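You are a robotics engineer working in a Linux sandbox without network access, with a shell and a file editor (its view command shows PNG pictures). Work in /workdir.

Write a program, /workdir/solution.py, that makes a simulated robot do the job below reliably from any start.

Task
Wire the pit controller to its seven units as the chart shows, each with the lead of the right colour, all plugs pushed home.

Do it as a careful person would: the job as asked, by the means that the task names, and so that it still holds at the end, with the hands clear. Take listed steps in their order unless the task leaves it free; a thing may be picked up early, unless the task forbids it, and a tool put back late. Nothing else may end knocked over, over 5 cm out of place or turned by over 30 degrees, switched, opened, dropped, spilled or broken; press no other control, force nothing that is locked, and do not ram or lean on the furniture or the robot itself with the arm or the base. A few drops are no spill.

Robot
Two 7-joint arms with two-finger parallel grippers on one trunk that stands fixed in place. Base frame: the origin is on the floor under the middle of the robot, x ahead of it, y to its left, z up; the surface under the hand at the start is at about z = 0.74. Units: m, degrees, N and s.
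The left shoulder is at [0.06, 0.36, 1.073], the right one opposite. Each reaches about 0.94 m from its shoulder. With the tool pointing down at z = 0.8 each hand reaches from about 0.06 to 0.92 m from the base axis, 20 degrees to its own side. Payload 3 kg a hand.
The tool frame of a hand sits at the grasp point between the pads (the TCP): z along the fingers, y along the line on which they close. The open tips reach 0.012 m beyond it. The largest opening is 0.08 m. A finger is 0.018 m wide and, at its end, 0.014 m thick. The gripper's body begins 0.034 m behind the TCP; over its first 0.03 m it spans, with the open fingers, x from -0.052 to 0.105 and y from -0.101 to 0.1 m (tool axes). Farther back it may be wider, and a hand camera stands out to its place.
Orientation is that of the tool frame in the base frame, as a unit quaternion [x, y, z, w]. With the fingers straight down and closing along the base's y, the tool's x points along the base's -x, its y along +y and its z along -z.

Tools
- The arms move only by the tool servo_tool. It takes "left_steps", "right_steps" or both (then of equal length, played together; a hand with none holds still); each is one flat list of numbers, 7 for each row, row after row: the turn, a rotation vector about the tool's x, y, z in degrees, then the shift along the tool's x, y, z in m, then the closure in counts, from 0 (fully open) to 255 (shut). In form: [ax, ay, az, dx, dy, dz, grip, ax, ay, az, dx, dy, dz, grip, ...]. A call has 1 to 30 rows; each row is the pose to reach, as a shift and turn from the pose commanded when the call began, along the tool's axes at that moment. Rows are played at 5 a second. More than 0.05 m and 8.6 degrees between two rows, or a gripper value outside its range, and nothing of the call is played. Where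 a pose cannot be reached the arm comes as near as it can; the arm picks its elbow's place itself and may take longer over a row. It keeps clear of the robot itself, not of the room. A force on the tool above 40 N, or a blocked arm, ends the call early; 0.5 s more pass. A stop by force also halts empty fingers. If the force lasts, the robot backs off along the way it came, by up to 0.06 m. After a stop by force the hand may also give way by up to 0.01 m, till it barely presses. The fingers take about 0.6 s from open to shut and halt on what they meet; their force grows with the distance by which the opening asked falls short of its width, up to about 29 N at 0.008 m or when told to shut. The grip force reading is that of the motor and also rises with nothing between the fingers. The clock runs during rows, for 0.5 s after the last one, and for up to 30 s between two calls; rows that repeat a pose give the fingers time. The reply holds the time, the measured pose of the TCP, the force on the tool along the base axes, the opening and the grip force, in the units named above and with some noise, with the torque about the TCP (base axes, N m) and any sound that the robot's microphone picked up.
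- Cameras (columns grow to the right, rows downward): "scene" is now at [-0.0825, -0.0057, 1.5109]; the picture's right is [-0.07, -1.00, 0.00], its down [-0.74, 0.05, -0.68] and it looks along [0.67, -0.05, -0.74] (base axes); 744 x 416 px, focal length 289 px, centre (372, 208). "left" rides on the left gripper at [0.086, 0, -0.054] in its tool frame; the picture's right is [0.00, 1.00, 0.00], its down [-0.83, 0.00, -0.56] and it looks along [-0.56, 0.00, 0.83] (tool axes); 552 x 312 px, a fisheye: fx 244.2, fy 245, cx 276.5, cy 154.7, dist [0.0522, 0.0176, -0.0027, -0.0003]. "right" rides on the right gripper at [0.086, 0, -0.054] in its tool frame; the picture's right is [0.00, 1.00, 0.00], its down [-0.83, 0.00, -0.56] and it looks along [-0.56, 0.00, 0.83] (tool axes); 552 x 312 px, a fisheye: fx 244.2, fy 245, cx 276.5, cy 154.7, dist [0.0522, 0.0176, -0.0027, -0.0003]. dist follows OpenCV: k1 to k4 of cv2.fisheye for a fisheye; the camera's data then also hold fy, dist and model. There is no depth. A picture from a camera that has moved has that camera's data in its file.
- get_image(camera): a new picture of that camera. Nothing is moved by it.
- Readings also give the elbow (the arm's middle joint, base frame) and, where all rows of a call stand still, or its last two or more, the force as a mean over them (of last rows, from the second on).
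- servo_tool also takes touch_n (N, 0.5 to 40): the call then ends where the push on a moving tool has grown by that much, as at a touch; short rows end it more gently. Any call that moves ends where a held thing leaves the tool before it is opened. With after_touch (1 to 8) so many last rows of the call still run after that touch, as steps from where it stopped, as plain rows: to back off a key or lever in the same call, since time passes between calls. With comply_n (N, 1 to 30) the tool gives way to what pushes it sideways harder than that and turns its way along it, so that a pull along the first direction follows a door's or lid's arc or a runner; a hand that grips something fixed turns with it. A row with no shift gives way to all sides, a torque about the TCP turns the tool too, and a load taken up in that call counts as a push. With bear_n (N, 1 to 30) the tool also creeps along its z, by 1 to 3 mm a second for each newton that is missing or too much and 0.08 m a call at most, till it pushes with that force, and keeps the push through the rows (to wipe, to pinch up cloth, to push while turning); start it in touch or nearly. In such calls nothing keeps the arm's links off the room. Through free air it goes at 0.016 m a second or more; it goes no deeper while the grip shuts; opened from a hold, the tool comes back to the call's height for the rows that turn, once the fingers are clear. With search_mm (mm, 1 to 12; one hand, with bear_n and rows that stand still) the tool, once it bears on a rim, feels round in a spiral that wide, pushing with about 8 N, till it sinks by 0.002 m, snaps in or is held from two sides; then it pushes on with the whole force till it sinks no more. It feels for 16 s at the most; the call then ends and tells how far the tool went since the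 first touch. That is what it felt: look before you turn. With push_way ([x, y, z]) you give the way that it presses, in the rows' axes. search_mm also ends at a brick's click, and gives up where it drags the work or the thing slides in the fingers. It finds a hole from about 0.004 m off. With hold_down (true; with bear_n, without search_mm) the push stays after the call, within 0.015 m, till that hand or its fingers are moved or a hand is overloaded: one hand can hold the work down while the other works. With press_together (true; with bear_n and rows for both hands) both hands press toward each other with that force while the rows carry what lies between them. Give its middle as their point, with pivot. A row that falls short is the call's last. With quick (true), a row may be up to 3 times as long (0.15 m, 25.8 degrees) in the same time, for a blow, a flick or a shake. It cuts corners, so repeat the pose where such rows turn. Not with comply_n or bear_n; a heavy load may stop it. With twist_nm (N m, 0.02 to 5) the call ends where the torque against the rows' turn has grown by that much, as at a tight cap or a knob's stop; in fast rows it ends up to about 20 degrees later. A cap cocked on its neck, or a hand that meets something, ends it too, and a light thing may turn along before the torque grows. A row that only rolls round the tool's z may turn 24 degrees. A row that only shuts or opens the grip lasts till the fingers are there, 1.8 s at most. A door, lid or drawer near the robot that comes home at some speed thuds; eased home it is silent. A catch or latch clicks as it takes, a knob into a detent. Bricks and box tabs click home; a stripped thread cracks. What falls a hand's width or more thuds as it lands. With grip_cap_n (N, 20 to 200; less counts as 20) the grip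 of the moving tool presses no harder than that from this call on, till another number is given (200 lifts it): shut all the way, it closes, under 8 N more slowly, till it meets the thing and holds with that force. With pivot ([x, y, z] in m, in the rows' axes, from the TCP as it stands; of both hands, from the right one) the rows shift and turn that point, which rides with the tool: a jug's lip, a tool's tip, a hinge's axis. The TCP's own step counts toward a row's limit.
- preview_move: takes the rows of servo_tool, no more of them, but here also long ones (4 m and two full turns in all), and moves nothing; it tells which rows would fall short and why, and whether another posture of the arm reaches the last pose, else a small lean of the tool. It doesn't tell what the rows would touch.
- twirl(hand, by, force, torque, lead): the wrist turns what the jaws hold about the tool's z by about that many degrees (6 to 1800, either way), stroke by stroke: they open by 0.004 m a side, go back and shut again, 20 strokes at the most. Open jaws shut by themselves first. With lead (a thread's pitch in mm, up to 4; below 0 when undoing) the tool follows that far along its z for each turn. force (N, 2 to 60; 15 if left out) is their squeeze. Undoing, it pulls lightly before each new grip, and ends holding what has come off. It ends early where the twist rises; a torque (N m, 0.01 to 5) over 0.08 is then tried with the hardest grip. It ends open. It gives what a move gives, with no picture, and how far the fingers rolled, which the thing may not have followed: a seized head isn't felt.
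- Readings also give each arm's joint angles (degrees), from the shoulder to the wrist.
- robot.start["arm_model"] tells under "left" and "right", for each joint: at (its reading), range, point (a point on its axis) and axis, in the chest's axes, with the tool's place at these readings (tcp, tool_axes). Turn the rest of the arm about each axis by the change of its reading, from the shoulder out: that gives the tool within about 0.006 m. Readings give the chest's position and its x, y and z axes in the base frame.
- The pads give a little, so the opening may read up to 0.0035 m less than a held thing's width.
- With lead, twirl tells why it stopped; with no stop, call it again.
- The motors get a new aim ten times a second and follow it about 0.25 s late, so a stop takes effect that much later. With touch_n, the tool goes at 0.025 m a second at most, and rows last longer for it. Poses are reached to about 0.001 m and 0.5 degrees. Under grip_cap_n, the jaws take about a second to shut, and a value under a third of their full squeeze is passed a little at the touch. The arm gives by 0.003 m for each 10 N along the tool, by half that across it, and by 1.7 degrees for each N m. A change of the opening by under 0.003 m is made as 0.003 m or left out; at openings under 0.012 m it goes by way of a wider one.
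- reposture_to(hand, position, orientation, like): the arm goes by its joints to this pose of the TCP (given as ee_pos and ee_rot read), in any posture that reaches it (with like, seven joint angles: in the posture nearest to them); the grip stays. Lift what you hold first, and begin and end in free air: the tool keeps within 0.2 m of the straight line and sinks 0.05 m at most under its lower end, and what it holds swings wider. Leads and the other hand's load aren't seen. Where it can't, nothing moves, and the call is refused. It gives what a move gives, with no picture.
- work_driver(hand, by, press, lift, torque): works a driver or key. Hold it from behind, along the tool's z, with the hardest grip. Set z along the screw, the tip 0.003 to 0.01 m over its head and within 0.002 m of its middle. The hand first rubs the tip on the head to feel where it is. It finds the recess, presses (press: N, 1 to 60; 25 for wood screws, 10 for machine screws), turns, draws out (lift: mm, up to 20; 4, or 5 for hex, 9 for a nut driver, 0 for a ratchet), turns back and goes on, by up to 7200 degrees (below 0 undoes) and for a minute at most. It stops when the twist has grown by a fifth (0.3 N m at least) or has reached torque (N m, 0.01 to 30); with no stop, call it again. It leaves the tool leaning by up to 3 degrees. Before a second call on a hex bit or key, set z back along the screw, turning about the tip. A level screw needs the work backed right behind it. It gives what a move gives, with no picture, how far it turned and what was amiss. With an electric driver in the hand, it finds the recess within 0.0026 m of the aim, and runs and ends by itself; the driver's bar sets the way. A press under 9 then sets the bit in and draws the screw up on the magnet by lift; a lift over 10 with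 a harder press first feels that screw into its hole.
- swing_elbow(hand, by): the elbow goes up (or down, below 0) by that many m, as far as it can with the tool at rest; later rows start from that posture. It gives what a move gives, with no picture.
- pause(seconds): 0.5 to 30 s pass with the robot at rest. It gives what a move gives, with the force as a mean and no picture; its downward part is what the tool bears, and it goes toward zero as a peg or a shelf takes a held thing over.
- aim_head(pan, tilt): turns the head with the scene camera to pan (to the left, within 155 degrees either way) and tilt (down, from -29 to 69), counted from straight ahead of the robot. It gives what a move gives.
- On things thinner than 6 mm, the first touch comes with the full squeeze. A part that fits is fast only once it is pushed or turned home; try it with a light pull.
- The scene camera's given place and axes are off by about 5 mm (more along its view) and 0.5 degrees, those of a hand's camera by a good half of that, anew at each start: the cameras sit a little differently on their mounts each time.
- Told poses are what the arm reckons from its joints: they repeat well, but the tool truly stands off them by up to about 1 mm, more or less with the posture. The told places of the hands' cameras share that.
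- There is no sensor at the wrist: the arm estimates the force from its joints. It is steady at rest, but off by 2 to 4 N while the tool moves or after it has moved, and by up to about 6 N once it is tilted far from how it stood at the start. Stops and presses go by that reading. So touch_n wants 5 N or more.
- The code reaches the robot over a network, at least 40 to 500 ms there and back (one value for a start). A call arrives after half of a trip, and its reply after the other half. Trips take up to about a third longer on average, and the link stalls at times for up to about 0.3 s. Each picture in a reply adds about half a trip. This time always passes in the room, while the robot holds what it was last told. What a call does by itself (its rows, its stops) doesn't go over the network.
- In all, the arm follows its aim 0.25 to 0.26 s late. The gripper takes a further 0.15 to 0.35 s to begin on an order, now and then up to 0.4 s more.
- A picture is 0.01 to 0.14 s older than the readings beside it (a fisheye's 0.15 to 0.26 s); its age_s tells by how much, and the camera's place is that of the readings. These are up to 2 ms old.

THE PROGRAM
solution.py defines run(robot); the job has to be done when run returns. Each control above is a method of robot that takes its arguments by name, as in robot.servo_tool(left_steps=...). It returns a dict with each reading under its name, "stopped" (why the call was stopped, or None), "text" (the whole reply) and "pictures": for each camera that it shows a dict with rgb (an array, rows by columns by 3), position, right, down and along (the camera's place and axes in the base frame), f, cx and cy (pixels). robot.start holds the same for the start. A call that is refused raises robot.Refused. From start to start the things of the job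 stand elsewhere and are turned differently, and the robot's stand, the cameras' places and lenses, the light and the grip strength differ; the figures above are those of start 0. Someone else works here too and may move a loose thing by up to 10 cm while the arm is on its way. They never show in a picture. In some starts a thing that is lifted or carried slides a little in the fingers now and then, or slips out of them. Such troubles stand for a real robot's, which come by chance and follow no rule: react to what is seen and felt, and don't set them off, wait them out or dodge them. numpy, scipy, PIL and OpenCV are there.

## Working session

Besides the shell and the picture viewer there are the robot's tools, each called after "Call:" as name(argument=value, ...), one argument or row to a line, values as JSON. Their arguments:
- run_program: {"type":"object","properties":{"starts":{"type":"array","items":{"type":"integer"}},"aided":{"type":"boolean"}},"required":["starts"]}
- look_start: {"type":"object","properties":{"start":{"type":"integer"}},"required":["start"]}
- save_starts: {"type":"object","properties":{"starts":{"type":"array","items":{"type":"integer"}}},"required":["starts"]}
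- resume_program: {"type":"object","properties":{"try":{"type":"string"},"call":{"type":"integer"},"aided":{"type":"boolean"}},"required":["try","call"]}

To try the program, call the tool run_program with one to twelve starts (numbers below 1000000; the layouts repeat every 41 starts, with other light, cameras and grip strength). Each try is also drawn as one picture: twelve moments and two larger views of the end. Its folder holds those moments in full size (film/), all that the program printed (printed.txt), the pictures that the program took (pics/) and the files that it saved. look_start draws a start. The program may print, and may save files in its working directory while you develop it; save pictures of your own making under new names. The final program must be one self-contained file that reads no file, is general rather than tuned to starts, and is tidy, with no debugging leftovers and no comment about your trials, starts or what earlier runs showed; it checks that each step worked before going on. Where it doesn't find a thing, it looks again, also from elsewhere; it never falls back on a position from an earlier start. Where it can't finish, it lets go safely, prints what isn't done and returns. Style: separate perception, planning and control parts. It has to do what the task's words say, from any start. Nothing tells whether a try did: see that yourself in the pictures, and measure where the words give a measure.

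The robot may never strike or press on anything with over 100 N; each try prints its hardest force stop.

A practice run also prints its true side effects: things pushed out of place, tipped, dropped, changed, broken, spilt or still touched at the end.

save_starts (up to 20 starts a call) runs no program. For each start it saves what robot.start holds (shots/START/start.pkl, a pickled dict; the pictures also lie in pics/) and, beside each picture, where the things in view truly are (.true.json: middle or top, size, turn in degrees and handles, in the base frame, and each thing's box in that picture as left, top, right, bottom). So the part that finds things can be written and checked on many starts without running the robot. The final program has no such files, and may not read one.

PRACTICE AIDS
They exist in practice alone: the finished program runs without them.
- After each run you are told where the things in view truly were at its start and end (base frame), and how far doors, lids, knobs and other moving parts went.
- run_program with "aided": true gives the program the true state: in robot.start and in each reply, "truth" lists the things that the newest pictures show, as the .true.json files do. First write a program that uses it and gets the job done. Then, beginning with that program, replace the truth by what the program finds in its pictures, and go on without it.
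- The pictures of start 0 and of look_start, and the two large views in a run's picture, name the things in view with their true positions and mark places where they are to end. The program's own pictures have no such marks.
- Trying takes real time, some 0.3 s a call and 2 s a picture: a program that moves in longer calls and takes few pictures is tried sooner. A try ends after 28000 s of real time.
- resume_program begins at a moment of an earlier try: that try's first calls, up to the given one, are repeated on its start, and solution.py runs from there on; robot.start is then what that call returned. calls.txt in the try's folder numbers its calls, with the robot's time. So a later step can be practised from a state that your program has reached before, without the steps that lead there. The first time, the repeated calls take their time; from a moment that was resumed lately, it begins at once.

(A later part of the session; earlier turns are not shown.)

```bash
cd /workdir && cat src/b_row.py src/c_chart.py; cat tr.sh ins.py calls.py hv.py pv.py; ls runs; nproc
```

```text
# =============================================================================
# Perception: the row of sockets
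# =============================================================================

def grey(image):
    return image.mean(axis=-1).astype(np.float32)


def port_sides():
    return (3 - np.arange(len(PORTS))) * SOCKET_PITCH


def controller_pattern(step):
    """The lower part of the controller's face with the table before it, and its heights."""
    half = CONTROLLER_WIDTH / 2
    sides = np.arange(half + 0.04, -half - 0.04, -step)
    heights = np.arange(SOCKET_Z + 0.032, TABLE_Z - 0.02, -step)
    side, z = np.meshgrid(sides, heights)
    pattern = np.where((abs(side) < half) & (z > TABLE_Z), 0.0, 1.0)
    for port in port_sides():
        pattern[np.hypot(side - port, z - SOCKET_Z) < DISC_RADIUS] = 0.8
        pattern[(abs(side - port) < 0.008) & (z > SOCKET_Z + 0.013)] = 0.6
    return cv2.GaussianBlur(pattern.astype(np.float32), (0, 0), 1.0), sides, heights


def locate_controller(view, near=None, step=0.002):
    """Rough place of the row, and how well the controller's face matches there (0 to 1)."""
    pattern, sides, heights = controller_pattern(step)
    if near is None:
        xs, ys = np.arange(0.45, 1.0, step), np.arange(0.7, -0.7, -step)
    else:
        xs, ys = near.x + np.arange(-0.03, 0.03, step), near.y + np.arange(0.21, -0.21, -step)
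    y, z = np.meshgrid(ys, heights)
    best = (None, -1.0)
    for x in xs:
        strip = grey(view.sample(np.stack([np.full_like(y, x), y, z], axis=-1)))
        match = cv2.matchTemplate(strip, pattern, cv2.TM_CCOEFF_NORMED)[0]
        if match.max() > best[1]:
            best = (Row(x, ys[match.argmax()] - sides[0]), match.max())
    return best


def disc_match(view, row, sides, heights):
    """Likeness of the face plane to a light socket disc (dark ones are negative), on a grid."""
    step = abs(sides[1] - sides[0])
    pad = int(round((DISC_RADIUS + 0.003) / step))
    offsets = np.arange(-pad, pad + 1) * step
    radius = np.hypot(*np.meshgrid(offsets, offsets))
    disc = (0.5 + 0.5 * np.tanh((DISC_RADIUS - radius) / 0.001)).astype(np.float32)
    ring = ((radius > 0.0055) & (radius < DISC_RADIUS + 0.003)).astype(np.float32)
    side, z = np.meshgrid(sides[0] + np.arange(-pad, len(sides) + pad) * step,
                          heights[0] + np.arange(-pad, len(heights) + pad) * step)
    points = row.point(side, 0.0, z)
    match = cv2.matchTemplate(grey(view.sample(points)), disc, cv2.TM_CCOEFF_NORMED, mask=ring)
    whole = cv2.erode(view.sees(points).astype(np.uint8), np.ones(disc.shape, np.uint8))
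    return np.where(np.isfinite(match) & (whole[pad:-pad, pad:-pad] > 0), match, 0.0)


def find_unit_sockets(views, row):
    """Offsets along the row of the dark discs on either side of the controller, left first."""
    sides = np.arange(-0.6, 0.6, 0.001)
    heights = SOCKET_Z + np.arange(-0.008, 0.0081, 0.001)
    found = []
    for view in views:
        match = (-disc_match(view, row, sides, heights)).max(axis=0)
        match[abs(sides) < CONTROLLER_WIDTH / 2 + 0.015] = 0
        while match.max() > 0.85:
            side = sides[match.argmax()]
            found.append((np.linalg.norm(row.point(side) - view.origin), side))
            match[abs(sides - side) < 0.03] = 0
    units = []
    for _, side in sorted(found):
        if all(abs(side - other) > 0.03 for other in units):
            units.append(side)
    return np.array(sorted(units, reverse=True))


def measure_disc(view, row, side, reach):
    """Pixel of the middle of the socket disc within `reach` of its expected place, or None."""
    to_camera = view.origin - row.point(side)
    distance = np.linalg.norm(to_camera)
    if distance > 0.36 or -to_camera @ row.inward < 0.5 * distance:
        return None
    offsets = np.arange(-reach, reach + 1e-6, 0.0005)
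    match = disc_match(view, row, side + offsets, SOCKET_Z + offsets)
    if abs(side) > CONTROLLER_WIDTH / 2:
        match = -match
    i, j = np.unravel_index(match.argmax(), match.shape)
    if match[i, j] < 0.88 or not (0 < i < len(offsets) - 1 and 0 < j < len(offsets) - 1):
        return None

    def peak(a, b, c):
        return 0.0005 * 0.5 * (a - c) / min(a - 2 * b + c, -1e-9)

    return view.project(row.point(side + offsets[j] + peak(*match[i, j - 1:j + 2]), 0.0,
                                  SOCKET_Z + offsets[i] + peak(*match[i - 1:i + 2, j])))


def fit_row(views, row, unit_sides):
    """Fit the row, its units' sockets and the mounts of the hand cameras to all pictures.

    `views` holds a list of pictures for each hand. Returns the row, the units' offsets,
    the mounts, and the pixel errors of each hand.
    """
    hands = list(views)
    spread = np.r_[np.full(3, np.radians(0.35)), np.full(3, 0.0025)]

    def unpack(v):
        mounts = {hand: v[4 + 6 * i:10 + 6 * i] * spread for i, hand in enumerate(hands)}
        for hand in hands:
            for view in views[hand]:
                view.set_mount(mounts[hand])
        return Row(*v[:3]), np.r_[port_sides(), v[4 + 6 * len(hands):]], mounts

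    def pixel_errors(v, sightings):
        fitted, sides, _ = unpack(v)
        sockets = fitted.point(sides, 0.0, SOCKET_Z + v[3] * 0.0006)
        return {hand: np.concatenate([(view.project(sockets[k]) - pixels).ravel()
                                      for view, k, pixels in sightings[hand]] or [np.zeros(0)])
                for hand in hands}

    def residuals(v, sightings):
        errors = np.concatenate(list(pixel_errors(v, sightings).values())) / 0.5
        return np.r_[errors / (1 + (errors / 3) ** 2) ** 0.25, v[3:4 + 6 * len(hands)], v[2] / 3]

    v = np.r_[row.x, row.y, row.heading, 0.0, np.zeros(6 * len(hands)), unit_sides]
    for reach in (0.012, 0.004):
        row, sides, _ = unpack(v)
        sightings = {hand: [] for hand in hands}
        for hand in hands:
            for view in views[hand]:
                pixels = [measure_disc(view, row, side, reach) for side in sides]
                seen = [k for k, pixel in enumerate(pixels) if pixel is not None]
                if seen:
                    sightings[hand].append((view, seen, np.array([pixels[k] for k in seen])))
        v = least_squares(residuals, v, args=(sightings,), x_scale="jac").x
    row, sides, mounts = unpack(v)
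    return row, sides[len(PORTS):], mounts, pixel_errors(v, sightings)


# =============================================================================
# Perception: colours and the chart
# =============================================================================

TINTS = {"red": (3.0, 0.65), "yellow": (48.0, 0.74), "green": (134.0, 0.46),    # hue, saturation
         "blue": (218.0, 0.65), "purple": (276.0, 0.44)}
COLOURS = (*TINTS, "black", "white")

CHART_LINE_PITCH = 0.0332
CHART_TILE = (0.040, 0.026)         # the dark tile that bears a port's letter
CHART_BAR = (0.028, 0.180)          # the colour bar and the unit's name,
CHART_NAME = (0.190, 0.343)         # as distances from the middle of the tile


def ramp(values, zero, one):
    return np.clip((values - zero) / (one - zero), 0.0, 1.0)


def colour_shares(relative):
    """Share (0 to 1) of each lead colour in pixels given relative to a neutral ground."""
    hue, saturation, _ = cv2.split(cv2.cvtColor(relative.astype(np.float32), cv2.COLOR_RGB2HSV))
    level = grey(relative)
    tinted = ramp(np.ptp(relative, axis=-1), 0.06, 0.14)
    shares = {name: tinted * ramp(saturation / full, 0.3, 0.7) * ramp(abs(wrap(hue - centre)), 34.0, 22.0)
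              for name, (centre, full) in TINTS.items()}
    neutral = 1 - tinted * ramp(saturation, 0.12, 0.25)
    shares["black"] = neutral * ramp(level, 0.72, 0.55)
    shares["white"] = neutral * ramp(level, 1.17, 1.33)
    return shares


def locate_chart(view, row, step=0.002):
    """Side, height and distance (`out`) of the first letter tile of the chart, or None."""
    side, drop = np.meshgrid(np.arange(-0.045, 0.02, step),
                             np.arange(-0.02, len(PORTS) * CHART_LINE_PITCH - 0.012, step))
    pattern = np.ones(side.shape, np.float32)
    for line in range(len(PORTS)):
        across, down = abs(side), abs(drop - line * CHART_LINE_PITCH)
        pattern[(across < CHART_TILE[0] / 2) & (down < CHART_TILE[1] / 2)] = 0.0
        pattern[(across < 0.008) & (down < 0.008)] = 0.45
    pattern = cv2.GaussianBlur(pattern, (0, 0), 0.8)
    sides, heights = np.arange(0.4, -0.3, -step), np.arange(1.25, 0.8, -step)
    grid_side, grid_z = np.meshgrid(sides, heights)
    best, tile = 0.7, None
    for out in np.arange(-0.10, -0.26, -0.005):
        image = grey(view.sample(row.point(grid_side, out, grid_z)))
        _, score, _, (j, i) = cv2.minMaxLoc(cv2.matchTemplate(image, pattern, cv2.TM_CCOEFF_NORMED))
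        if score > best:
            best, tile = score, (sides[j] + side[0, 0], heights[i] + drop[0, 0], out)
    return tile


def face_patch(view, row, sides, heights, out, step):
    """An upright patch parallel to the faces, between two sides and two heights."""
    side, z = np.meshgrid(np.arange(*sides, -step), np.arange(*heights, -step))
    return view.sample(row.point(side, out, z))


def split_words(patch):
    """Cut a line of dark print into its words, each with a small margin."""
    ink = ramp(patch, np.percentile(patch, 80), np.percentile(patch, 3))
    rows = np.flatnonzero(ink.mean(axis=1) > 0.4 * ink.mean(axis=1).max())
    columns = np.flatnonzero(ink[rows].max(axis=0) > 0.5)
    words = np.split(columns, np.flatnonzero(np.diff(columns) > 0.33 * len(rows)) + 1)
    return [(patch[max(rows[0] - 2, 0):rows[-1] + 3, max(word[0] - 2, 0):word[-1] + 3], len(rows))
            for word in words if len(word) > len(rows)]


def word_match(word, height, label):
    """Best likeness of a word, at any size of print, to a part of a unit's label."""
    best = 0.0
    for scale in np.geomspace(13, 30, 24) / height:
        resized = cv2.resize(word, None, fx=scale, fy=scale, interpolation=cv2.INTER_LINEAR)
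        if resized.shape[0] < label.shape[0] and resized.shape[1] < label.shape[1]:
            best = max(best, cv2.matchTemplate(label, resized, cv2.TM_CCOEFF_NORMED).max())
    return best


def unit_label(views, row, side):
    """The print above a unit's socket, from the picture that faces it best."""
    def slant(view):
        way = row.point(side) - view.origin
        return np.linalg.norm(way) ** 2 / (way @ row.inward) ** 1.5

    corners = row.point(side + np.array([-0.04, 0.04]), 0.0, UNIT_TOP)
    view = min(views, key=lambda v: slant(v) + (not v.sees(corners).all()))
    patch = face_patch(view, row, (side + 0.042, side - 0.042), (UNIT_TOP + 0.004, SOCKET_Z + 0.008),
                       0.0, 0.0005)
    return cv2.GaussianBlur(grey(patch), (0, 0), 1.0)


def read_chart(view, row, labels):
    """For each port, the colour of its lead and the index of its unit's label; or None."""
    tile = locate_chart(view, row)
    if tile is None:
        return None
    side, top, out = tile
    colour_fit = np.zeros((len(PORTS), len(COLOURS)))
    name_fit = np.zeros((len(PORTS), len(labels)))
    for line in range(len(PORTS)):
        z = top - line * CHART_LINE_PITCH
        name = face_patch(view, row, side - np.array(CHART_NAME), (z + 0.014, z - 0.014), out, 0.0005)
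        bar = face_patch(view, row, side - np.array(CHART_BAR), (z + 0.005, z - 0.005), out, 0.001)
        paper = np.percentile(name.reshape(-1, 3), 80, axis=0)
        shares = colour_shares(np.median(bar, axis=(0, 1), keepdims=True) / (0.72 * paper))
        colour_fit[line] = [shares[colour].item() for colour in COLOURS]
        words = split_words(grey(name))
        if words:
            name_fit[line] = [np.mean([word_match(*word, label) for word in words]) for label in labels]
    lines, colours = linear_sum_assignment(-colour_fit)
    _, units = linear_sum_assignment(-name_fit)
    if colour_fit[lines, colours].min() < 0.3 or name_fit[lines, units].min() < 0.6:
        return None
    return [(COLOURS[colour], unit) for colour, unit in zip(colours, units)]


#!/bin/bash
# tr.sh RUN : short trace
grep -v -E "_holds.*-> True|_carry.*-> True|_pick .*-> -?0.00[01]|_plan_insertion|_insert .*-> True|survey|wiring_order|_put_down|_plan_shift.*G\(|seat_next.*True" runs/$1/trace.txt | sed -E 's/\(\((left right|right left)\) \. //; s/stopped in row [0-9]+ \((left|right) hand\)://; s/ the force on the.*/ STOP/; s/ snap//; s/([^0-9])0\.([0-9])/\1.\2/g; s/tilt30 //; s/turn0 //' | cut -c1-150
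import pickle,numpy as np,sys,re
for d in sys.argv[1:]:
    log=pickle.load(open(f'runs/{d}/log.pkl','rb')); (x,y,h),_=pickle.load(open(f'runs/{d}/cal.pkl','rb'))
    col=None; out=[]
    for l in open(f'runs/{d}/trace.txt'):
        m=re.search(r' _find (\w+)',l)
        if m: col=m[1]
        m=re.match(r'(\d+)-(\d+) t\d+ _insert (\w+) G\(d(\d+) turn(\S+)',l)
        if not m: continue
        a=m[3]; s=f'{m[1]} {col[:3]} {a[0]} turn{m[5]}:'
        for i in range(int(m[1]),int(m[2])+1):
            n,kw,r=log[i]
            if n!='servo_tool': continue
            p=r[a+'_ee_pos']; go=(x-p[0])-(p[1]-y)*np.radians(h)
            s+=f" {'S' if 'search_mm' in kw else 'T' if 'touch_n' in kw else 'm'}{go*1000-int(m[4]):.1f}"+(f"({r['time_s']-log[i-1][2]['time_s']:.0f}s" +''.join(f" {v[1]*1000:.1f},{v[2]*1000:.1f}" for k,v in r.items() if 'went' in k)+')' if 'search_mm' in kw else '')+(' '+r['heard'].strip() if r.get('heard') else '')
        out.append(s)
    print(d); 
    for i in range(0,len(out),2): print('  '+' | '.join(f'{o:62s}' for o in out[i:i+2]))
import pickle,numpy as np,sys
from scipy.spatial.transform import Rotation as R
d=sys.argv[1]; log=pickle.load(open(f'runs/{d}/log.pkl','rb')); (x,y,h),_=pickle.load(open(f'runs/{d}/cal.pkl','rb'))
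for i in eval(sys.argv[2]):
    n,kw,r=log[i]
    if n!='servo_tool': print(i,n,r['text'][:150] if n=='preview_move' else ''); continue
    a='left' if 'left_steps' in kw else 'right'; st=np.reshape(kw[a+'_steps'],(-1,7)); p=r[a+'_ee_pos']
    e=R.from_quat(r[a+'_ee_rot']).as_euler('ZYX',degrees=True); z=R.from_quat(r[a+'_ee_rot']).apply([0,0,1])
    print(i,a[0],f"t{r['time_s']:.0f} n{len(st)} g{st[-1,6]:.0f}",*[f'{k[:5]}' for k in kw if 'steps' not in k],f"s{p[1]-y:.4f} o{x-p[0]:.4f} z{p[2]:.4f} w{r[a+'_gripper_width']*1000:.1f} gf{r[a+'_grip_force']} F{r[a+'_force']}",r.get('heard',''),(r['stopped'] or '').split('):')[-1][:60],*[v for k,v in r.items() if 'went' in k])
"""hv.py RUN [calls|hover|gun] : montage of hand pictures by call index"""
import pickle,cv2,numpy as np,sys
d=sys.argv[1]; log=pickle.load(open(f'runs/{d}/log.pkl','rb'))
P=[(i,c,p,r) for i,(n,kw,r) in enumerate(log) if n=='get_image' for c,p in r['pictures'].items() if c!='scene']
mode=sys.argv[2]
if mode=='hover': P=[x for x in P if x[0]>33 and x[2]['position'][2]>0.85]
elif mode=='gun': P=[x for x in P if x[0]>33 and x[2]['position'][2]<0.85]
else: P=[min(P,key=lambda x:abs(x[0]-k)) for k in eval(mode)]
if len(sys.argv)>3: P=eval('P['+sys.argv[3]+']')
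ims=[]
for i,c,p,r in P:
    im=p['rgb'][::-1,::-1]
    im=(im[20:170,186:366] if mode=='gun' else im[40:,46:506] if mode=='hover' else im).copy()
    cv2.putText(im,f'{i}{c[0]}',(3,13),0,.5,(255,0,0),1); ims.append(im)
cols=8 if mode=='gun' else 3 if mode=='hover' or len(ims)>4 else 2
while len(ims)%cols: ims.append(ims[0]*0)
cv2.imwrite('v/m0.png',np.vstack([np.hstack(ims[j:j+cols]) for j in range(0,len(ims),cols)])[...,::-1])
import pickle,numpy as np,sys,re,collections
for d in sys.argv[1:]:
    log=pickle.load(open(f'runs/{d}/log.pkl','rb'))
    L=[(i,r['text'].replace('\n',' ')) for i,(n,kw,r) in enumerate(log) if n=='preview_move' and 'every row is in reach' not in r['text']]
    print(d,len(L),'reposture',[i for i,(n,_,_) in enumerate(log) if n=='reposture_to'])
    last=-9
    for i,t in L:
        if i-last>1: print('  ',i,t[:330])
        last=i
002_start1
004_start0
005_start0
006_start0
007_start0
008_start0
009_start0
009_start14
009_start21
009_start26
009_start29
009_start5
009_start9
010_start0
010_start26
010_start5
2
```

View /workdir/start0/pics/000_scene.png

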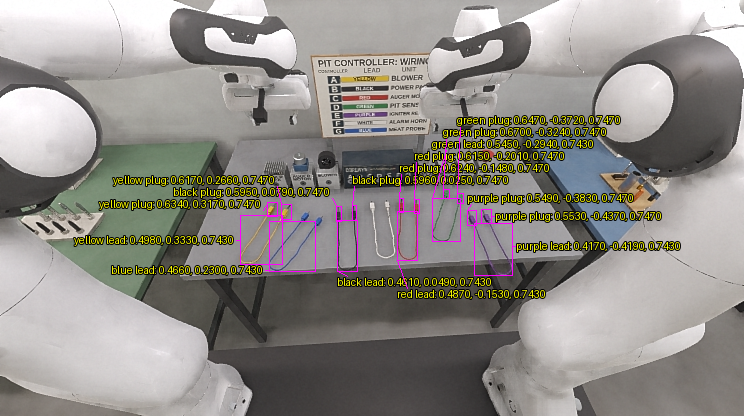

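```bash
cd /workdir && ls runs/010_start0 runs/010_start0/film; ls runs/010_start0/pics | wc -l; ./tr.sh 010_start0 | head -90
```

```text
runs/010_start0:
cal.pkl
calls.txt
film
film.png
log.pkl
pics
printed.txt
solution.py
trace.txt

runs/010_start0/film:
00_0s.png
01_17s.png
02_51s.png
03_83s.png
04_119s.png
05_154s.png
06_228s.png
07_306s.png
08_392s.png
09_514s.png
10_700s.png
11_862s.png
148
34-35 t52 _find yellow -> yellow(s.344 o.117 h-18 q.82) .1907) 
37-45 t80 _plug_in left G(d26 w30 c.00) .1907 -> True  | w24.2 [s.191 o.069 z.862] 
46-47 t82 _find yellow -> yellow(s.389 o.096 h34 q.81) .1080) 
49-57 t116 _plug_in left G(d26 w30 c.00) .1080 -> True  | w24.2 [s.109 o.069 z.861] 
58-61 t128 _find red -> red(s-.071 o.111 h-8 q.83) .0360) 
63-71 t155 _plug_in right G(d26 w30 c.00) .0360 -> True  | w24.2 [s.038 o.068 z.861] 
72-74 t163 _find red -> red(s-.123 o.117 h-35 q.80) .2859) 
76-84 t200 _plug_in left G(d26 w30 c.00) .2859 -> True  | w24.2 [s.286 o.069 z.863] 
85-87 t206 _find white -> white(s-.022 o.104 h4 q.58) -.0720) 
89-97 t231 _plug_in right G(d26 w30 c.00) -.0720 -> True  | w24.2 [s-.071 o.071 z.863] 
98-99 t233 _find white -> white(s.034 o.102 h17 q.61) -.4051) 
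105-105 t262 _holds right G(d26 w30 c.00) -> False  | w14.3 [s-.405 o.064 z.792] 
101-109 t280 _plug_in right G(d26 w30 c.00) -.4051 -> False  | w30.1 [s-.162 o.133 z.879] 
110-111 t282 _find white -> white(s-.173 o.113 h-49 q.62) -.4051) 
118-120 t314 _insert right G(d26 w30 c.00) -.4051 -> False  | w14.3 [s-.404 o.071 z.794]  
113-124 t324 _plug_in right G(d26 w30 c.00) -.4051 -> False  | w30.4 [s-.400 o.133 z.880]  
125-126 t327 _find white -> white(s-.384 o.119 h-69 q.65) -.4051) 
128-135 t348 _shift right G(d6 w28 c.34) ([s-.412 o.133 z.760] .) -> True  | w28.2 [s-.412 o.132 z.879]  
136-137 t350 _find white -> white(s-.409 o.136 h-58 q.63) -.4051) 
139-147 t375 _plug_in right G(d26 turn20 w38 c.80) -.4051 -> True  | w24.2 [s-.405 o.068 z.861] 
148-149 t378 _find green -> green(s-.248 o.057 h-26 q.77) -.2549) 
151-159 t401 _plug_in right G(d26 w30 c.00) -.2549 -> True  | w24.2 [s-.255 o.068 z.861] 
160-161 t403 _find green -> green(s-.307 o.068 h-1 q.77) .0000) 
163-171 t450 _plug_in right G(d26 turn20 w38 c1.13) .0000 -> True  | w24.2 [s-.000 o.070 z.861] 
172-173 t452 _find purple -> purple(s-.272 o.209 h23 q.76) -.1799) 
175-183 t482 _plug_in right G(d26 w30 c.00) -.1799 -> True  | w24.2 [s-.179 o.068 z.862] 
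184-185 t485 _find purple -> purple(s-.359 o.182 h-66 q.72) -.0360) 
187-195 t523 _plug_in right G(d26 w30 c.00) -.0360 -> True  | w24.2 [s-.035 o.069 z.862] 
196-197 t525 _find blue -> blue(s.223 o.163 h-27 q.77) -.1080) 
199-207 t562 _plug_in right G(d26 w30 c.21) -.1080 -> True  | w24.2 [s-.106 o.069 z.862] 
208-209 t564 _find blue -> blue(s.229 o.151 h78 q.75) -.3298) 
216-218 t606 _insert right G(d26 w30 c.00) -.3298 -> False  | w13.9 [s-.330 o.070 z.794]  
211-222 t626 _plug_in right G(d26 w30 c.00) -.3298 -> False  | w30.1 [s-.038 o.134 z.880]  
223-224 t628 _find blue -> blue(s-.035 o.106 h26 q.74) -.3298) 
226-234 t662 _plug_in right G(d26 w30 c.00) -.3298 -> True  | w24.2 [s-.330 o.071 z.861] 
235-236 t665 _find black -> black(s.142 o.139 h-21 q.83) .0720) 
238-239 t670 _pick right G(d13 tilt0 w28 c3.60) -> None  | w28.5 [s.143 o.138 z.772]  STOP
238-241 t672 _shift right G(d13 tilt0 w28 c3.60) ([s.100 o.160 z.757] .) -> False  | w28.5 [s.142 o.139 z.879] 
242-243 t675 _find black -> black(s.142 o.135 h-20 q.71) .0720) 
245-246 t680 _pick right G(d13 tilt0 w28 c6.84) -> None  | w28.5 [s.142 o.135 z.772]  STOP
245-248 t683 _shift right G(d13 tilt0 w28 c6.84) ([s.113 o.160 z.757] .) -> False  | w28.5 [s.141 o.136 z.879] 
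249-250 t684 _find black -> black(s.142 o.133 h-17 q.69) .0720) 
252-253 t690 _pick right G(d26 tilt0 w28 c7.08) -> None  | w28.5 [s.146 o.145 z.771]  STOP
252-255 t692 _shift right G(d26 tilt0 w28 c7.08) ([s.113 o.173 z.757] .) -> False  | w28.2 [s.145 o.146 z.879] 
256-257 t693 _find black -> black(s.140 o.132 h-21 q.72) .0720) 
259-261 t700 _pick right G(d70 tilt0 w20 c7.70) -> .0026  | w3.1 [s.161 o.185 z.756] 
262-262 t702 _carry right -> False  | w3.1 [s.165 o.190 z.764]  STOP
263-263 t705 _carry right -> False  | w3.1 [s.161 o.190 z.823]  STOP
259-266 t713 _shift right G(d70 tilt0 w20 c7.70) ([s.113 o.217 z.753] .) -> True  | w20.1 [s.162 o.193 z.875] 
267-270 t716 _find black -> black(s.137 o.128 h-30 q.69) .0720) 
275-275 t725 _carry right -> False  | w3.4 [s.170 o.184 z.762]  STOP
276-276 t728 _carry right -> False  | w3.4 [s.168 o.180 z.823]  STOP
272-279 t734 _shift right G(d70 turn15 tilt0 w26 c8.73) ([s.113 o.217 z.753] .) -> True  | w26.4 [s.168 o.183 z.879] 
280-283 t738 _find black -> black(s.134 o.127 h10 q.76) .0720) 
285-286 t744 _pick right G(d28 turn20 w38 c4.17) -> None  | w37.8 [s.133 o.141 z.771]  STOP
285-288 t746 _plug_in right G(d28 turn20 w38 c4.17) .0720 -> False  | w37.8 [s.131 o.142 z.879] 
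289-290 t748 _find black -> black(s.135 o.129 h11 q.77) .0720) 
292-293 t754 _pick right G(d28 w22 c.66) -> None  | w22.0 [s.131 o.143 z.770]  STOP
292-295 t756 _plug_in right G(d28 w22 c.66) .0720 -> False  | w22.0 [s.131 o.143 z.880] 
296-297 t758 _find black -> black(s.132 o.127 h3 q.71) .0720) 
299-306 t778 _shift right G(d58 tilt0 w20 c1.41) ([s.113 o.205 z.753] .) -> True  | w19.8 [s.113 o.204 z.880] 
235-306 t778 seat_next_plug black -> False 
307-308 t780 _find black -> black(s.110 o.161 h-0 q.43) .0720) 
310-318 t811 _plug_in right G(d26 w30 c.00) .0720 -> True  | w24.2 [s.073 o.071 z.863] 
319-348 t858 _find black -> None 
319-348 t858 seat_next_plug black -> False 
```

```bash
cd /workdir && cat t4.py t6.py show.py | head -120; ls; ls shots/0
```

```text
import pickle,time,glob,sys,json
from show import pics
exec(''.join(open(f'src/{n}.py').read() for n in ('a_common','b_row','c_chart','d_plugs')))
np.set_printoptions(precision=1,suppress=True,linewidth=200)
cal=pickle.load(open('cal.pkl','rb'))
PAL=dict(red=(255,0,0),yellow=(255,220,0),green=(0,200,0),blue=(0,80,255),purple=(180,0,255),black=(0,0,0),white=(255,255,255))
def draw(m,plugs):
    a=m.rgb.copy(); a[~m.valid]*=0.4
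    b=np.zeros_like(a)+128*m.bare[...,None]+(~m.valid)[...,None]*np.array([60,70,60])
    for c,s in m.shares.items(): b+=s[...,None]*PAL[c]
    a=np.clip(a,0,255).astype(np.uint8); b=np.clip(b,0,255).astype(np.uint8)
    for p in plugs:
        q=m.pixels(p.point(np.array([.013,.013,-.013,-.013,.013,.013,.04]),np.array([0,.0075,.0075,-.0075,-.0075,0,0])))
        cv2.polylines(a,[np.round(q*16).astype(np.int32)],False,(0,255,255),1,cv2.LINE_AA,4)
        cv2.putText(a,f'{p.colour[:3]}{p.score:.2f}',tuple((q[2]+(-15,25)).astype(int)),0,.35,(255,255,255),1)
    return a,b
if __name__=='__main__':
  ims=[]
  for d in cal:
    P=pics(d); x,y,h,U,M=cal[d]; row=Row(x,y,h)
    T=[t for t in P[0][3]['truth'] if t['name'].endswith('plug')] if isinstance(P[0][3]['truth'],list) else None
    for k in (1,4,9,12):
        i,c,p,r=P[k]; t=time.time(); m=TableMap(View(p,M[c]),row); t1=time.time()-t
        pl=[q for c in COLOURS for q in m.plugs(c)]
        s=''
        for q in pl:
            rng=np.linalg.norm(q.centre-m.view.origin)
            tt=[t for t in T if t['name'].startswith(q.colour)]
            if not tt: s+=f' {q.colour[:3]}{q.score:.2f}'; continue
            t=min(tt,key=lambda t:np.linalg.norm(np.array(t['centre'])-q.centre))
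            hd=t['yaw']+90; ce=np.array(t['centre'])+direction(hd)*((0.004 if t['size'][2]>.06 else .012)-0.013)
            e=(q.centre-ce)*1000
            s+=f' {q.colour[:3]}{q.score:.2f}({e@direction(hd):.0f},{e@direction(hd+90):.0f},{wrap(q.heading-hd):.0f})'
        print(d[14:],k,s)
        if d.endswith(sys.argv[1]) and k in eval(sys.argv[2]): ims+=draw(m,pl)
  cv2.imwrite('v/m0.png',np.vstack(ims)[...,::-1])
from t4 import *
exec(open('src/e_plan.py').read())
for d in cal:
    P=pics(d); x,y,h,U,M=cal[d]; row=Row(x,y,h)
    T=[TableMap(View(P[k][2],M[P[k][1]]),row) for k in (1,9)]
    loose={c:max((t.plugs(c)[:2] for t in T),key=lambda p:sum(q.score for q in p)) for c in COLOURS}
    so=dict(zip('yellow black red green purple white blue'.split(),zip(port_sides(),U[[2,0,1,4,3,6,5]])))
    t0=time.time(); print(d,wiring_order(row,so,loose),round(time.time()-t0,2))
    s=''
    for c in COLOURS:
        for p in loose[c]:
            t=T[0] if row.side(p.centre)>0 else T[1]
            t0=time.time(); g=rank_grasps(t,{},inserting_grasps(p,0)); t1=time.time()
            s+=f' {c[:3]}:'+(f'{g[0].cost:.1f}/{g[0].turn}' if g else 'none')
    g=rank_grasps(t,{},shifting_grasps(p,[])); t2=time.time(); f=free_places(t,p,0.1); t3=time.time()
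    print(s,round(t1-t0,2),round(t2-t1,2),round(t3-t2,2))
import pickle,cv2,numpy as np,sys,glob
def pics(d):
    log=pickle.load(open(d+'/log.pkl','rb'))
    return [(i,c,p,r) for i,(n,kw,r) in enumerate(log) if n=='get_image' for c,p in r['pictures'].items()]
if __name__=='__main__':
    P=pics(sys.argv[1])
    sel=eval(sys.argv[2]) if len(sys.argv)>2 else range(len(P))
    cols=int(sys.argv[3]) if len(sys.argv)>3 else 3
    ims=[]
    for k in sel:
        if k>=len(P): continue
        i,c,p,r=P[k]; p=p['rgb']
        im=p[::-1,::-1].copy() if p.shape[0]==312 else cv2.resize(p,(552,312))
        cv2.putText(im,f'{k} call{i} {c}',(5,15),0,.5,(255,0,0),1); ims.append(im)
    while len(ims)%cols: ims.append(ims[0]*0)
    cv2.imwrite('v/m0.png',np.vstack([np.hstack(ims[j:j+cols]) for j in range(0,len(ims),cols)])[...,::-1])
__pycache__
base.py
build.sh
cal.pkl
calls.py
cam.py
ex1.py
ex2.py
ex3.py
ex4.py
ex5.py
hv.py
ins.py
mont.py
pics
pv.py
runs
shots
show.py
solution.py
src
start0
t1.py
t2.py
t3.py
t4.py
t5.py
t6.py
tr.sh
v
pics
start.pkl
```

View /workdir/runs/010_start0/film.png

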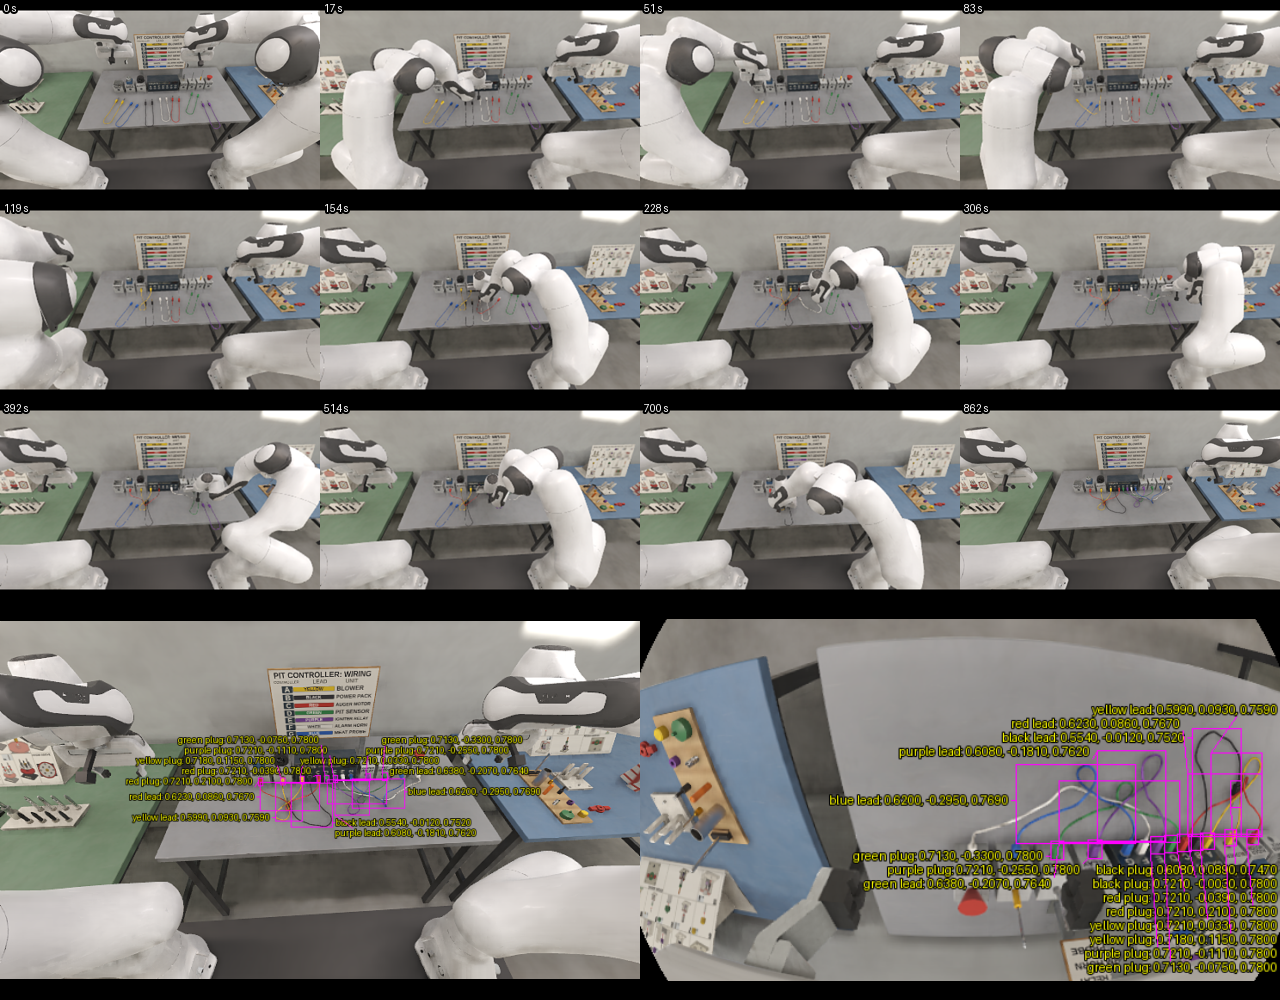

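```bash
cd /workdir && python3 ins.py 010_start0 010_start5 010_start26; python3 calls.py 010_start0 "range(113,122)";  python3 calls.py 010_start0 "range(211,219)"; sed -n 114,122p runs/010_start0/calls.txt | cut -c1-200; python3 - <<'E'
import pickle
log=pickle.load(open('/workdir/runs/010_start0/log.pkl','rb'))
for i in (119,217,43): print(i,log[i][2]['text'][:900].split('\n')[0:4])
E
```

```text
010_start0
  42 yel l turn0: T20.6 S1.5(4s 0.0,0.5) snap                    | 54 yel l turn0: T22.9 S1.6(4s 0.6,0.4) snap                   
  68 red r turn0: T20.3 S1.4(4s -0.1,0.9) snap                   | 81 red l turn0: T21.5 S1.5(4s -0.2,0.9) snap                  
  94 whi r turn0: T15.6 S1.9(4s -0.4,0.8) snap                   | 118 whi r turn0: T13.6 S7.8(3s 0.8,2.3) m44.6                 
  144 whi r turn20: T11.5 S0.5(4s 0.3,1.0) snap                  | 156 gre r turn0: T11.6 S1.1(4s -0.1,0.7) snap                 
  168 gre r turn20: T11.5 S2.3(14s 0.5,0.3) snap                 | 180 pur r turn0: T20.1 S0.4(5s 0.4,0.1) snap                  
  192 pur r turn0: T28.7 S0.5(5s 1.1,0.7) snap                   | 204 blu r turn0: T14.3 S1.5(4s 0.2,0.7) snap                  
  216 blu r turn0: T15.8 S8.9(3s 0.2,1.3) m44.3                  | 231 blu r turn0: T14.0 S3.0(4s 0.6,0.5) snap                  
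  315 bla r turn0: T15.0 S3.2(9s 0.3,0.6) snap                  
010_start5
  42 blu r turn0: T14.0 S0.7(4s -0.2,0.7) snap                   | 54 blu r turn0: T14.1 S0.5(4s -0.3,2.0) snap                  
  66 bla r turn0: T29.9 S2.1(5s -0.2,1.0) snap                   | 80 bla l turn0: T36.1 S8.2(6s -1.5,0.8) snap m44.4 pop        
  95 bla l turn0: T29.3 S15.2(4s -0.6,-0.2) m44.6                | 142 bla l turn0: T30.9 S13.6(7s -0.2,-0.7) m45.0              
  193 bla l turn0: T29.7 S1.2(7s -0.9,-0.1) snap                 | 205 yel l turn0: T31.4 S1.4(6s -0.7,0.3) snap                 
  217 yel l turn0: T29.6 S1.1(5s -0.5,0.0) snap                  | 229 red l turn0: T28.4 S10.7(4s -0.6,-0.1) m45.8              
  244 red l turn0: T21.5 S2.0(4s -1.0,0.9) snap                  | 256 red l turn0: T30.8 S2.7(6s -1.1,0.6) snap                 
  268 whi l turn0: T9.7 S5.5(17s 0.6,1.1) m40.6                  | 285 whi l turn0: T14.6 S1.9(4s -0.2,0.8) snap                 
  299 whi r turn0: T13.2 S0.2(5s 0.4,1.0) snap                   | 323 gre r turn0: T14.2 S1.4(4s 0.1,1.2) snap                  
  435 pur r turn0: T28.9 S13.3(6s -1.4,0.2) m44.3                | 466 pur r turn0: T28.4 S14.0(6s 0.0,-0.1) m44.8               
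  501 gre l turn0: T13.6 S5.8(7s -0.9,0.3) m44.1                 | 516 gre l turn0: T13.8 S0.0(4s -1.1,0.8) snap                 
010_start26
  42 blu r turn0: T13.3 S0.7(4s 0.2,0.9) snap                    | 65 blu r turn0: T10.4 S6.0(17s -0.2,-0.6) m42.0               
  80 blu r turn0: T14.2 S9.5(8s -0.2,1.3) m44.3                  | 141 bla r turn0: T23.1 S0.1(4s 0.5,0.9) snap                  
  154 bla l turn0: T21.2 S0.7(4s 0.1,1.1) snap                   | 166 yel l turn0: T21.0 S2.0(4s -0.5,0.5) snap                 
  178 yel l turn0: T27.1 S9.3(4s 0.1,0.5) m45.2                  | 193 yel l turn0: T30.5 S1.9(6s -0.1,-1.1) snap                
  218 red r turn0: T17.6 S-0.3(15s 0.6,0.9) snap                 | 243 red l turn0: T28.6 S1.1(5s -0.2,0.8) snap                 
  256 whi r turn0: T13.5 S2.1(4s 0.5,0.8) snap                   | 313 whi r turn0: T14.1 S9.0(12s -1.1,0.2) m44.9               
  430 pur r turn0: T20.7 S-0.1(5s -0.6,0.9) snap                 | 442 pur r turn0: T17.9 S8.5(3s -0.4,0.3) m44.4                
  459 pur r turn0: T20.3 S-0.3(4s -0.4,0.8) snap                 | 558 blu r turn0: T14.1 S3.7(4s -0.1,0.4) snap                 
113 r t286 n14 g159 s-0.1628 o0.1206 z0.8002 w30.1 gf0.1 F[-2.4, -0.2, 1.2]  
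114 r t289 n9 g159 touch s-0.1626 o0.1206 z0.7599 w30.1 gf0.0 F[-1.4, 0.5, 1.0]  
115 r t290 n3 g255 s-0.1626 o0.1206 z0.7598 w14.3 gf29.1 F[-1.9, 0.4, 1.0]  
116 r t306 n13 g255 touch s-0.4051 o0.0634 z0.7917 w14.3 gf29.0 F[-1.4, 0.3, 1.1]  
117 get_image 
118 r t308 n11 g255 touch s-0.4048 o0.0390 z0.7916 w14.3 gf28.9 F[-1.8, -0.1, 2.0]   the force on the tool changed by as much as was asked; the 
119 r t312 n5 g255 bear_ searc push_ s-0.4040 o0.0332 z0.7942 w14.3 gf29.3 F[-3.8, 0.3, -2.0]   it sank and bears again, or is held from two sides; the com [0.0057, 0.0008, 0.0023]
120 r t314 n8 g255 s-0.4045 o0.0700 z0.7941 w14.3 gf29.0 F[0.6, 0.4, -0.2]  
121 r t318 n3 g255 touch s-0.4001 o0.1318 z0.8247 w14.3 gf29.3 F[0.5, 0.6, 1.4]  
211 r t569 n17 g159 s0.2162 o0.1524 z0.7992 w29.8 gf0.0 F[-0.6, -0.2, 0.6]  
212 r t571 n8 g159 touch s0.2160 o0.1541 z0.7597 w29.8 gf0.0 F[1.0, -1.5, 2.4]  
213 r t572 n3 g255 s0.2160 o0.1542 z0.7599 w13.9 gf28.7 F[0.9, -1.6, 2.5]  
214 r t599 n18 g255 touch s-0.3300 o0.0648 z0.7921 w13.9 gf29.1 F[-4.0, 0.1, 0.3]  
215 get_image 
216 r t601 n11 g255 touch s-0.3298 o0.0413 z0.7911 w13.9 gf29.0 F[-0.2, -0.7, 1.2]   the force on the tool changed by as much as was asked; the 
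217 r t604 n5 g255 bear_ searc push_ s-0.3297 o0.0344 z0.7935 w13.9 gf29.8 F[-3.7, 0.6, -0.1]   it sank and bears again, or is held from two sides; the com [0.0061, 0.0002, 0.0013]
218 r t606 n8 g255 s-0.3298 o0.0698 z0.7937 w13.9 gf28.8 F[0.4, 1.3, -0.4]  
114 288.8 s servo_tool
115 290.3 s servo_tool
116 305.9 s servo_tool
117 305.9 s get_image
118 308.2 s servo_tool
119 311.6 s servo_tool
120 313.7 s servo_tool
121 318.0 s servo_tool
122 321.2 s servo_tool
119 ['time_s: 311.6', 'left_ee_pos: [0.4506, 0.4998, 1.0696]', 'left_ee_rot: [0.001, 1.0, 0.0, 0.001]', 'left_force: [0.3, -0.1, 0.4]']
217 ['time_s: 604.2', 'left_ee_pos: [0.4503, 0.4997, 1.0697]', 'left_ee_rot: [0.001, 1.0, 0.001, 0.001]', 'left_force: [-0.5, -0.8, 1.3]']
43 ['time_s: 76.7', 'left_ee_pos: [0.6976, 0.1145, 0.7926]', 'left_ee_rot: [-0.001, 0.97, 0.002, 0.244]', 'left_force: [-2.9, 0.0, 0.9]']
```

```bash
cd /workdir && for r in 010_start5 010_start26; do echo $r; grep -E "_find|_pick.*None|_plug_in.*True" runs/$r/trace.txt | grep -B1 -E "_pick.*None" | sed -E 's/\(\((left right|right left)\) \. //; s/stopped in row.*/STOP/; s/ snap//g; s/([^0-9])0\.([0-9])/\1.\2/g' | grep -v '^--' | cut -c1-110 | head -40; done; python3 hv.py 010_start0 "[86,126,149,173,197,236]"
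```

```text
010_start5
399-402 t997 _find purple -> purple(s-.360 o.057 h-49 q.77) -.1801) 
404-405 t1005 _pick right G(d26 turn30 tilt30 w40 c2.26) -> None  | w39.8 [s-.350 o.065 z.782] STOP
408-409 t1010 _find purple -> purple(s-.360 o.057 h-49 q.77) -.1801) 
411-412 t1017 _pick right G(d34 turn30 tilt30 w40 c5.64) -> None  | w39.8 [s-.344 o.070 z.776] STOP
442-443 t1094 _find purple -> purple(s-.037 o.101 h37 q.77) -.0360) 
455-455 t1101 _pick right G(d6 turn-15 tilt30 w34 c.48) -> None  | w33.6 [s-.033 o.066 z.802]  STOP
473-474 t1146 _find purple -> purple(s-.038 o.099 h37 q.76) -.0360) 
482-482 t1151 _pick right G(d46 turn0 tilt0 w20 c2.31) -> None  | w19.3 [s-.057 o.087 z.774]  
485-486 t1156 _find purple -> purple(s-.039 o.098 h38 q.75) -.0360) 
488-488 t1160 _pick right G(d70 turn0 tilt0 w20 c1.59) -> None  | w20.2 [s-.075 o.102 z.760]  STOP
010_start26
260-261 t682 _find white -> white(s.009 o.039 h-7 q.74) -.4049) 
263-264 t687 _pick right G(d26 turn20 tilt30 w38 c.90) -> None  | w38.4 [s.011 o.051 z.786] STOP
267-268 t692 _find white -> white(s.008 o.039 h-8 q.74) -.4049) 
270-271 t697 _pick right G(d26 turn20 tilt30 w38 c.94) -> None  | w38.1 [s.011 o.052 z.785] STOP
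274-275 t702 _find white -> white(s.009 o.039 h-7 q.70) -.4049) 
277-278 t707 _pick right G(d34 turn0 tilt30 w28 c.54) -> None  | w28.5 [s.012 o.058 z.785] STOP
320-321 t815 _find white -> white(s-.416 o.140 h-74 q.72) -.4049) 
338-338 t822 _pick right G(d6 turn180 tilt0 w28 c.73) -> None  | w27.9 [s-.424 o.091 z.776]  
341-342 t828 _find white -> white(s-.417 o.140 h-75 q.78) -.4049) 
353-353 t835 _pick right G(d20 turn180 tilt0 w28 c.73) -> None  | w28.2 [s-.411 o.094 z.771]  
356-357 t841 _find green -> green(s-.276 o.130 h26 q.53) -.2551) 
360-360 t845 _pick right G(d34 turn0 tilt0 w28 c1.27) -> None  | w27.6 [s-.284 o.103 z.776]  
363-364 t849 _find green -> green(s-.276 o.126 h26 q.51) -.2551) 
366-366 t855 _pick right G(d28 turn10 tilt30 w34 c.60) -> None  | w34.2 [s-.283 o.108 z.791]  STOP
392-395 t918 _find green -> green(s-.149 o.144 h57 q.82) -.2551) 
397-398 t924 _pick right G(d70 turn0 tilt0 w20 c3.33) -> None  | w19.8 [s-.197 o.174 z.764]  STOP
401-402 t929 _find green -> green(s-.146 o.145 h61 q.86) -.2551) 
404-405 t936 _pick right G(d46 turn0 tilt0 w20 c4.45) -> None  | w20.4 [s-.175 o.160 z.760]  STOP
408-409 t941 _find green -> green(s-.145 o.145 h63 q.89) -.2551) 
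411-412 t948 _pick right G(d46 turn0 tilt0 w20 c5.46) -> None  | w20.7 [s-.174 o.160 z.759]  STOP
415-416 t955 _find green -> green(s-.143 o.147 h67 q.89) -.2551) 
418-419 t961 _pick right G(d34 turn-30 tilt0 w40 c6.02) -> None  | w39.9 [s-.162 o.154 z.767]  STOP
650-651 t1412 _find green -> green(s-.124 o.151 h89 q.82) .0000) 
653-654 t1420 _pick right G(d58 turn0 tilt0 w20 c3.67) -> None  | w20.4 [s-.169 o.151 z.759] STOP
657-658 t1426 _find green -> green(s-.132 o.152 h-90 q.90) -.2551) 
660-661 t1433 _pick right G(d26 turn15 tilt0 w34 c5.71) -> None  | w34.2 [s-.119 o.151 z.767] STOP
672-673 t1454 _find green -> green(s-.124 o.151 h98 q.86) .0000) 
675-676 t1462 _pick right G(d6 turn180 tilt0 w28 c6.72) -> None  | w27.6 [s-.116 o.151 z.767] STOP
679-680 t1467 _find green -> green(s-.125 o.150 h99 q.88) .0000) 
682-683 t1474 _pick right G(d6 turn180 tilt0 w28 c10.36) -> None  | w28.2 [s-.117 o.150 z.767] STOP
```

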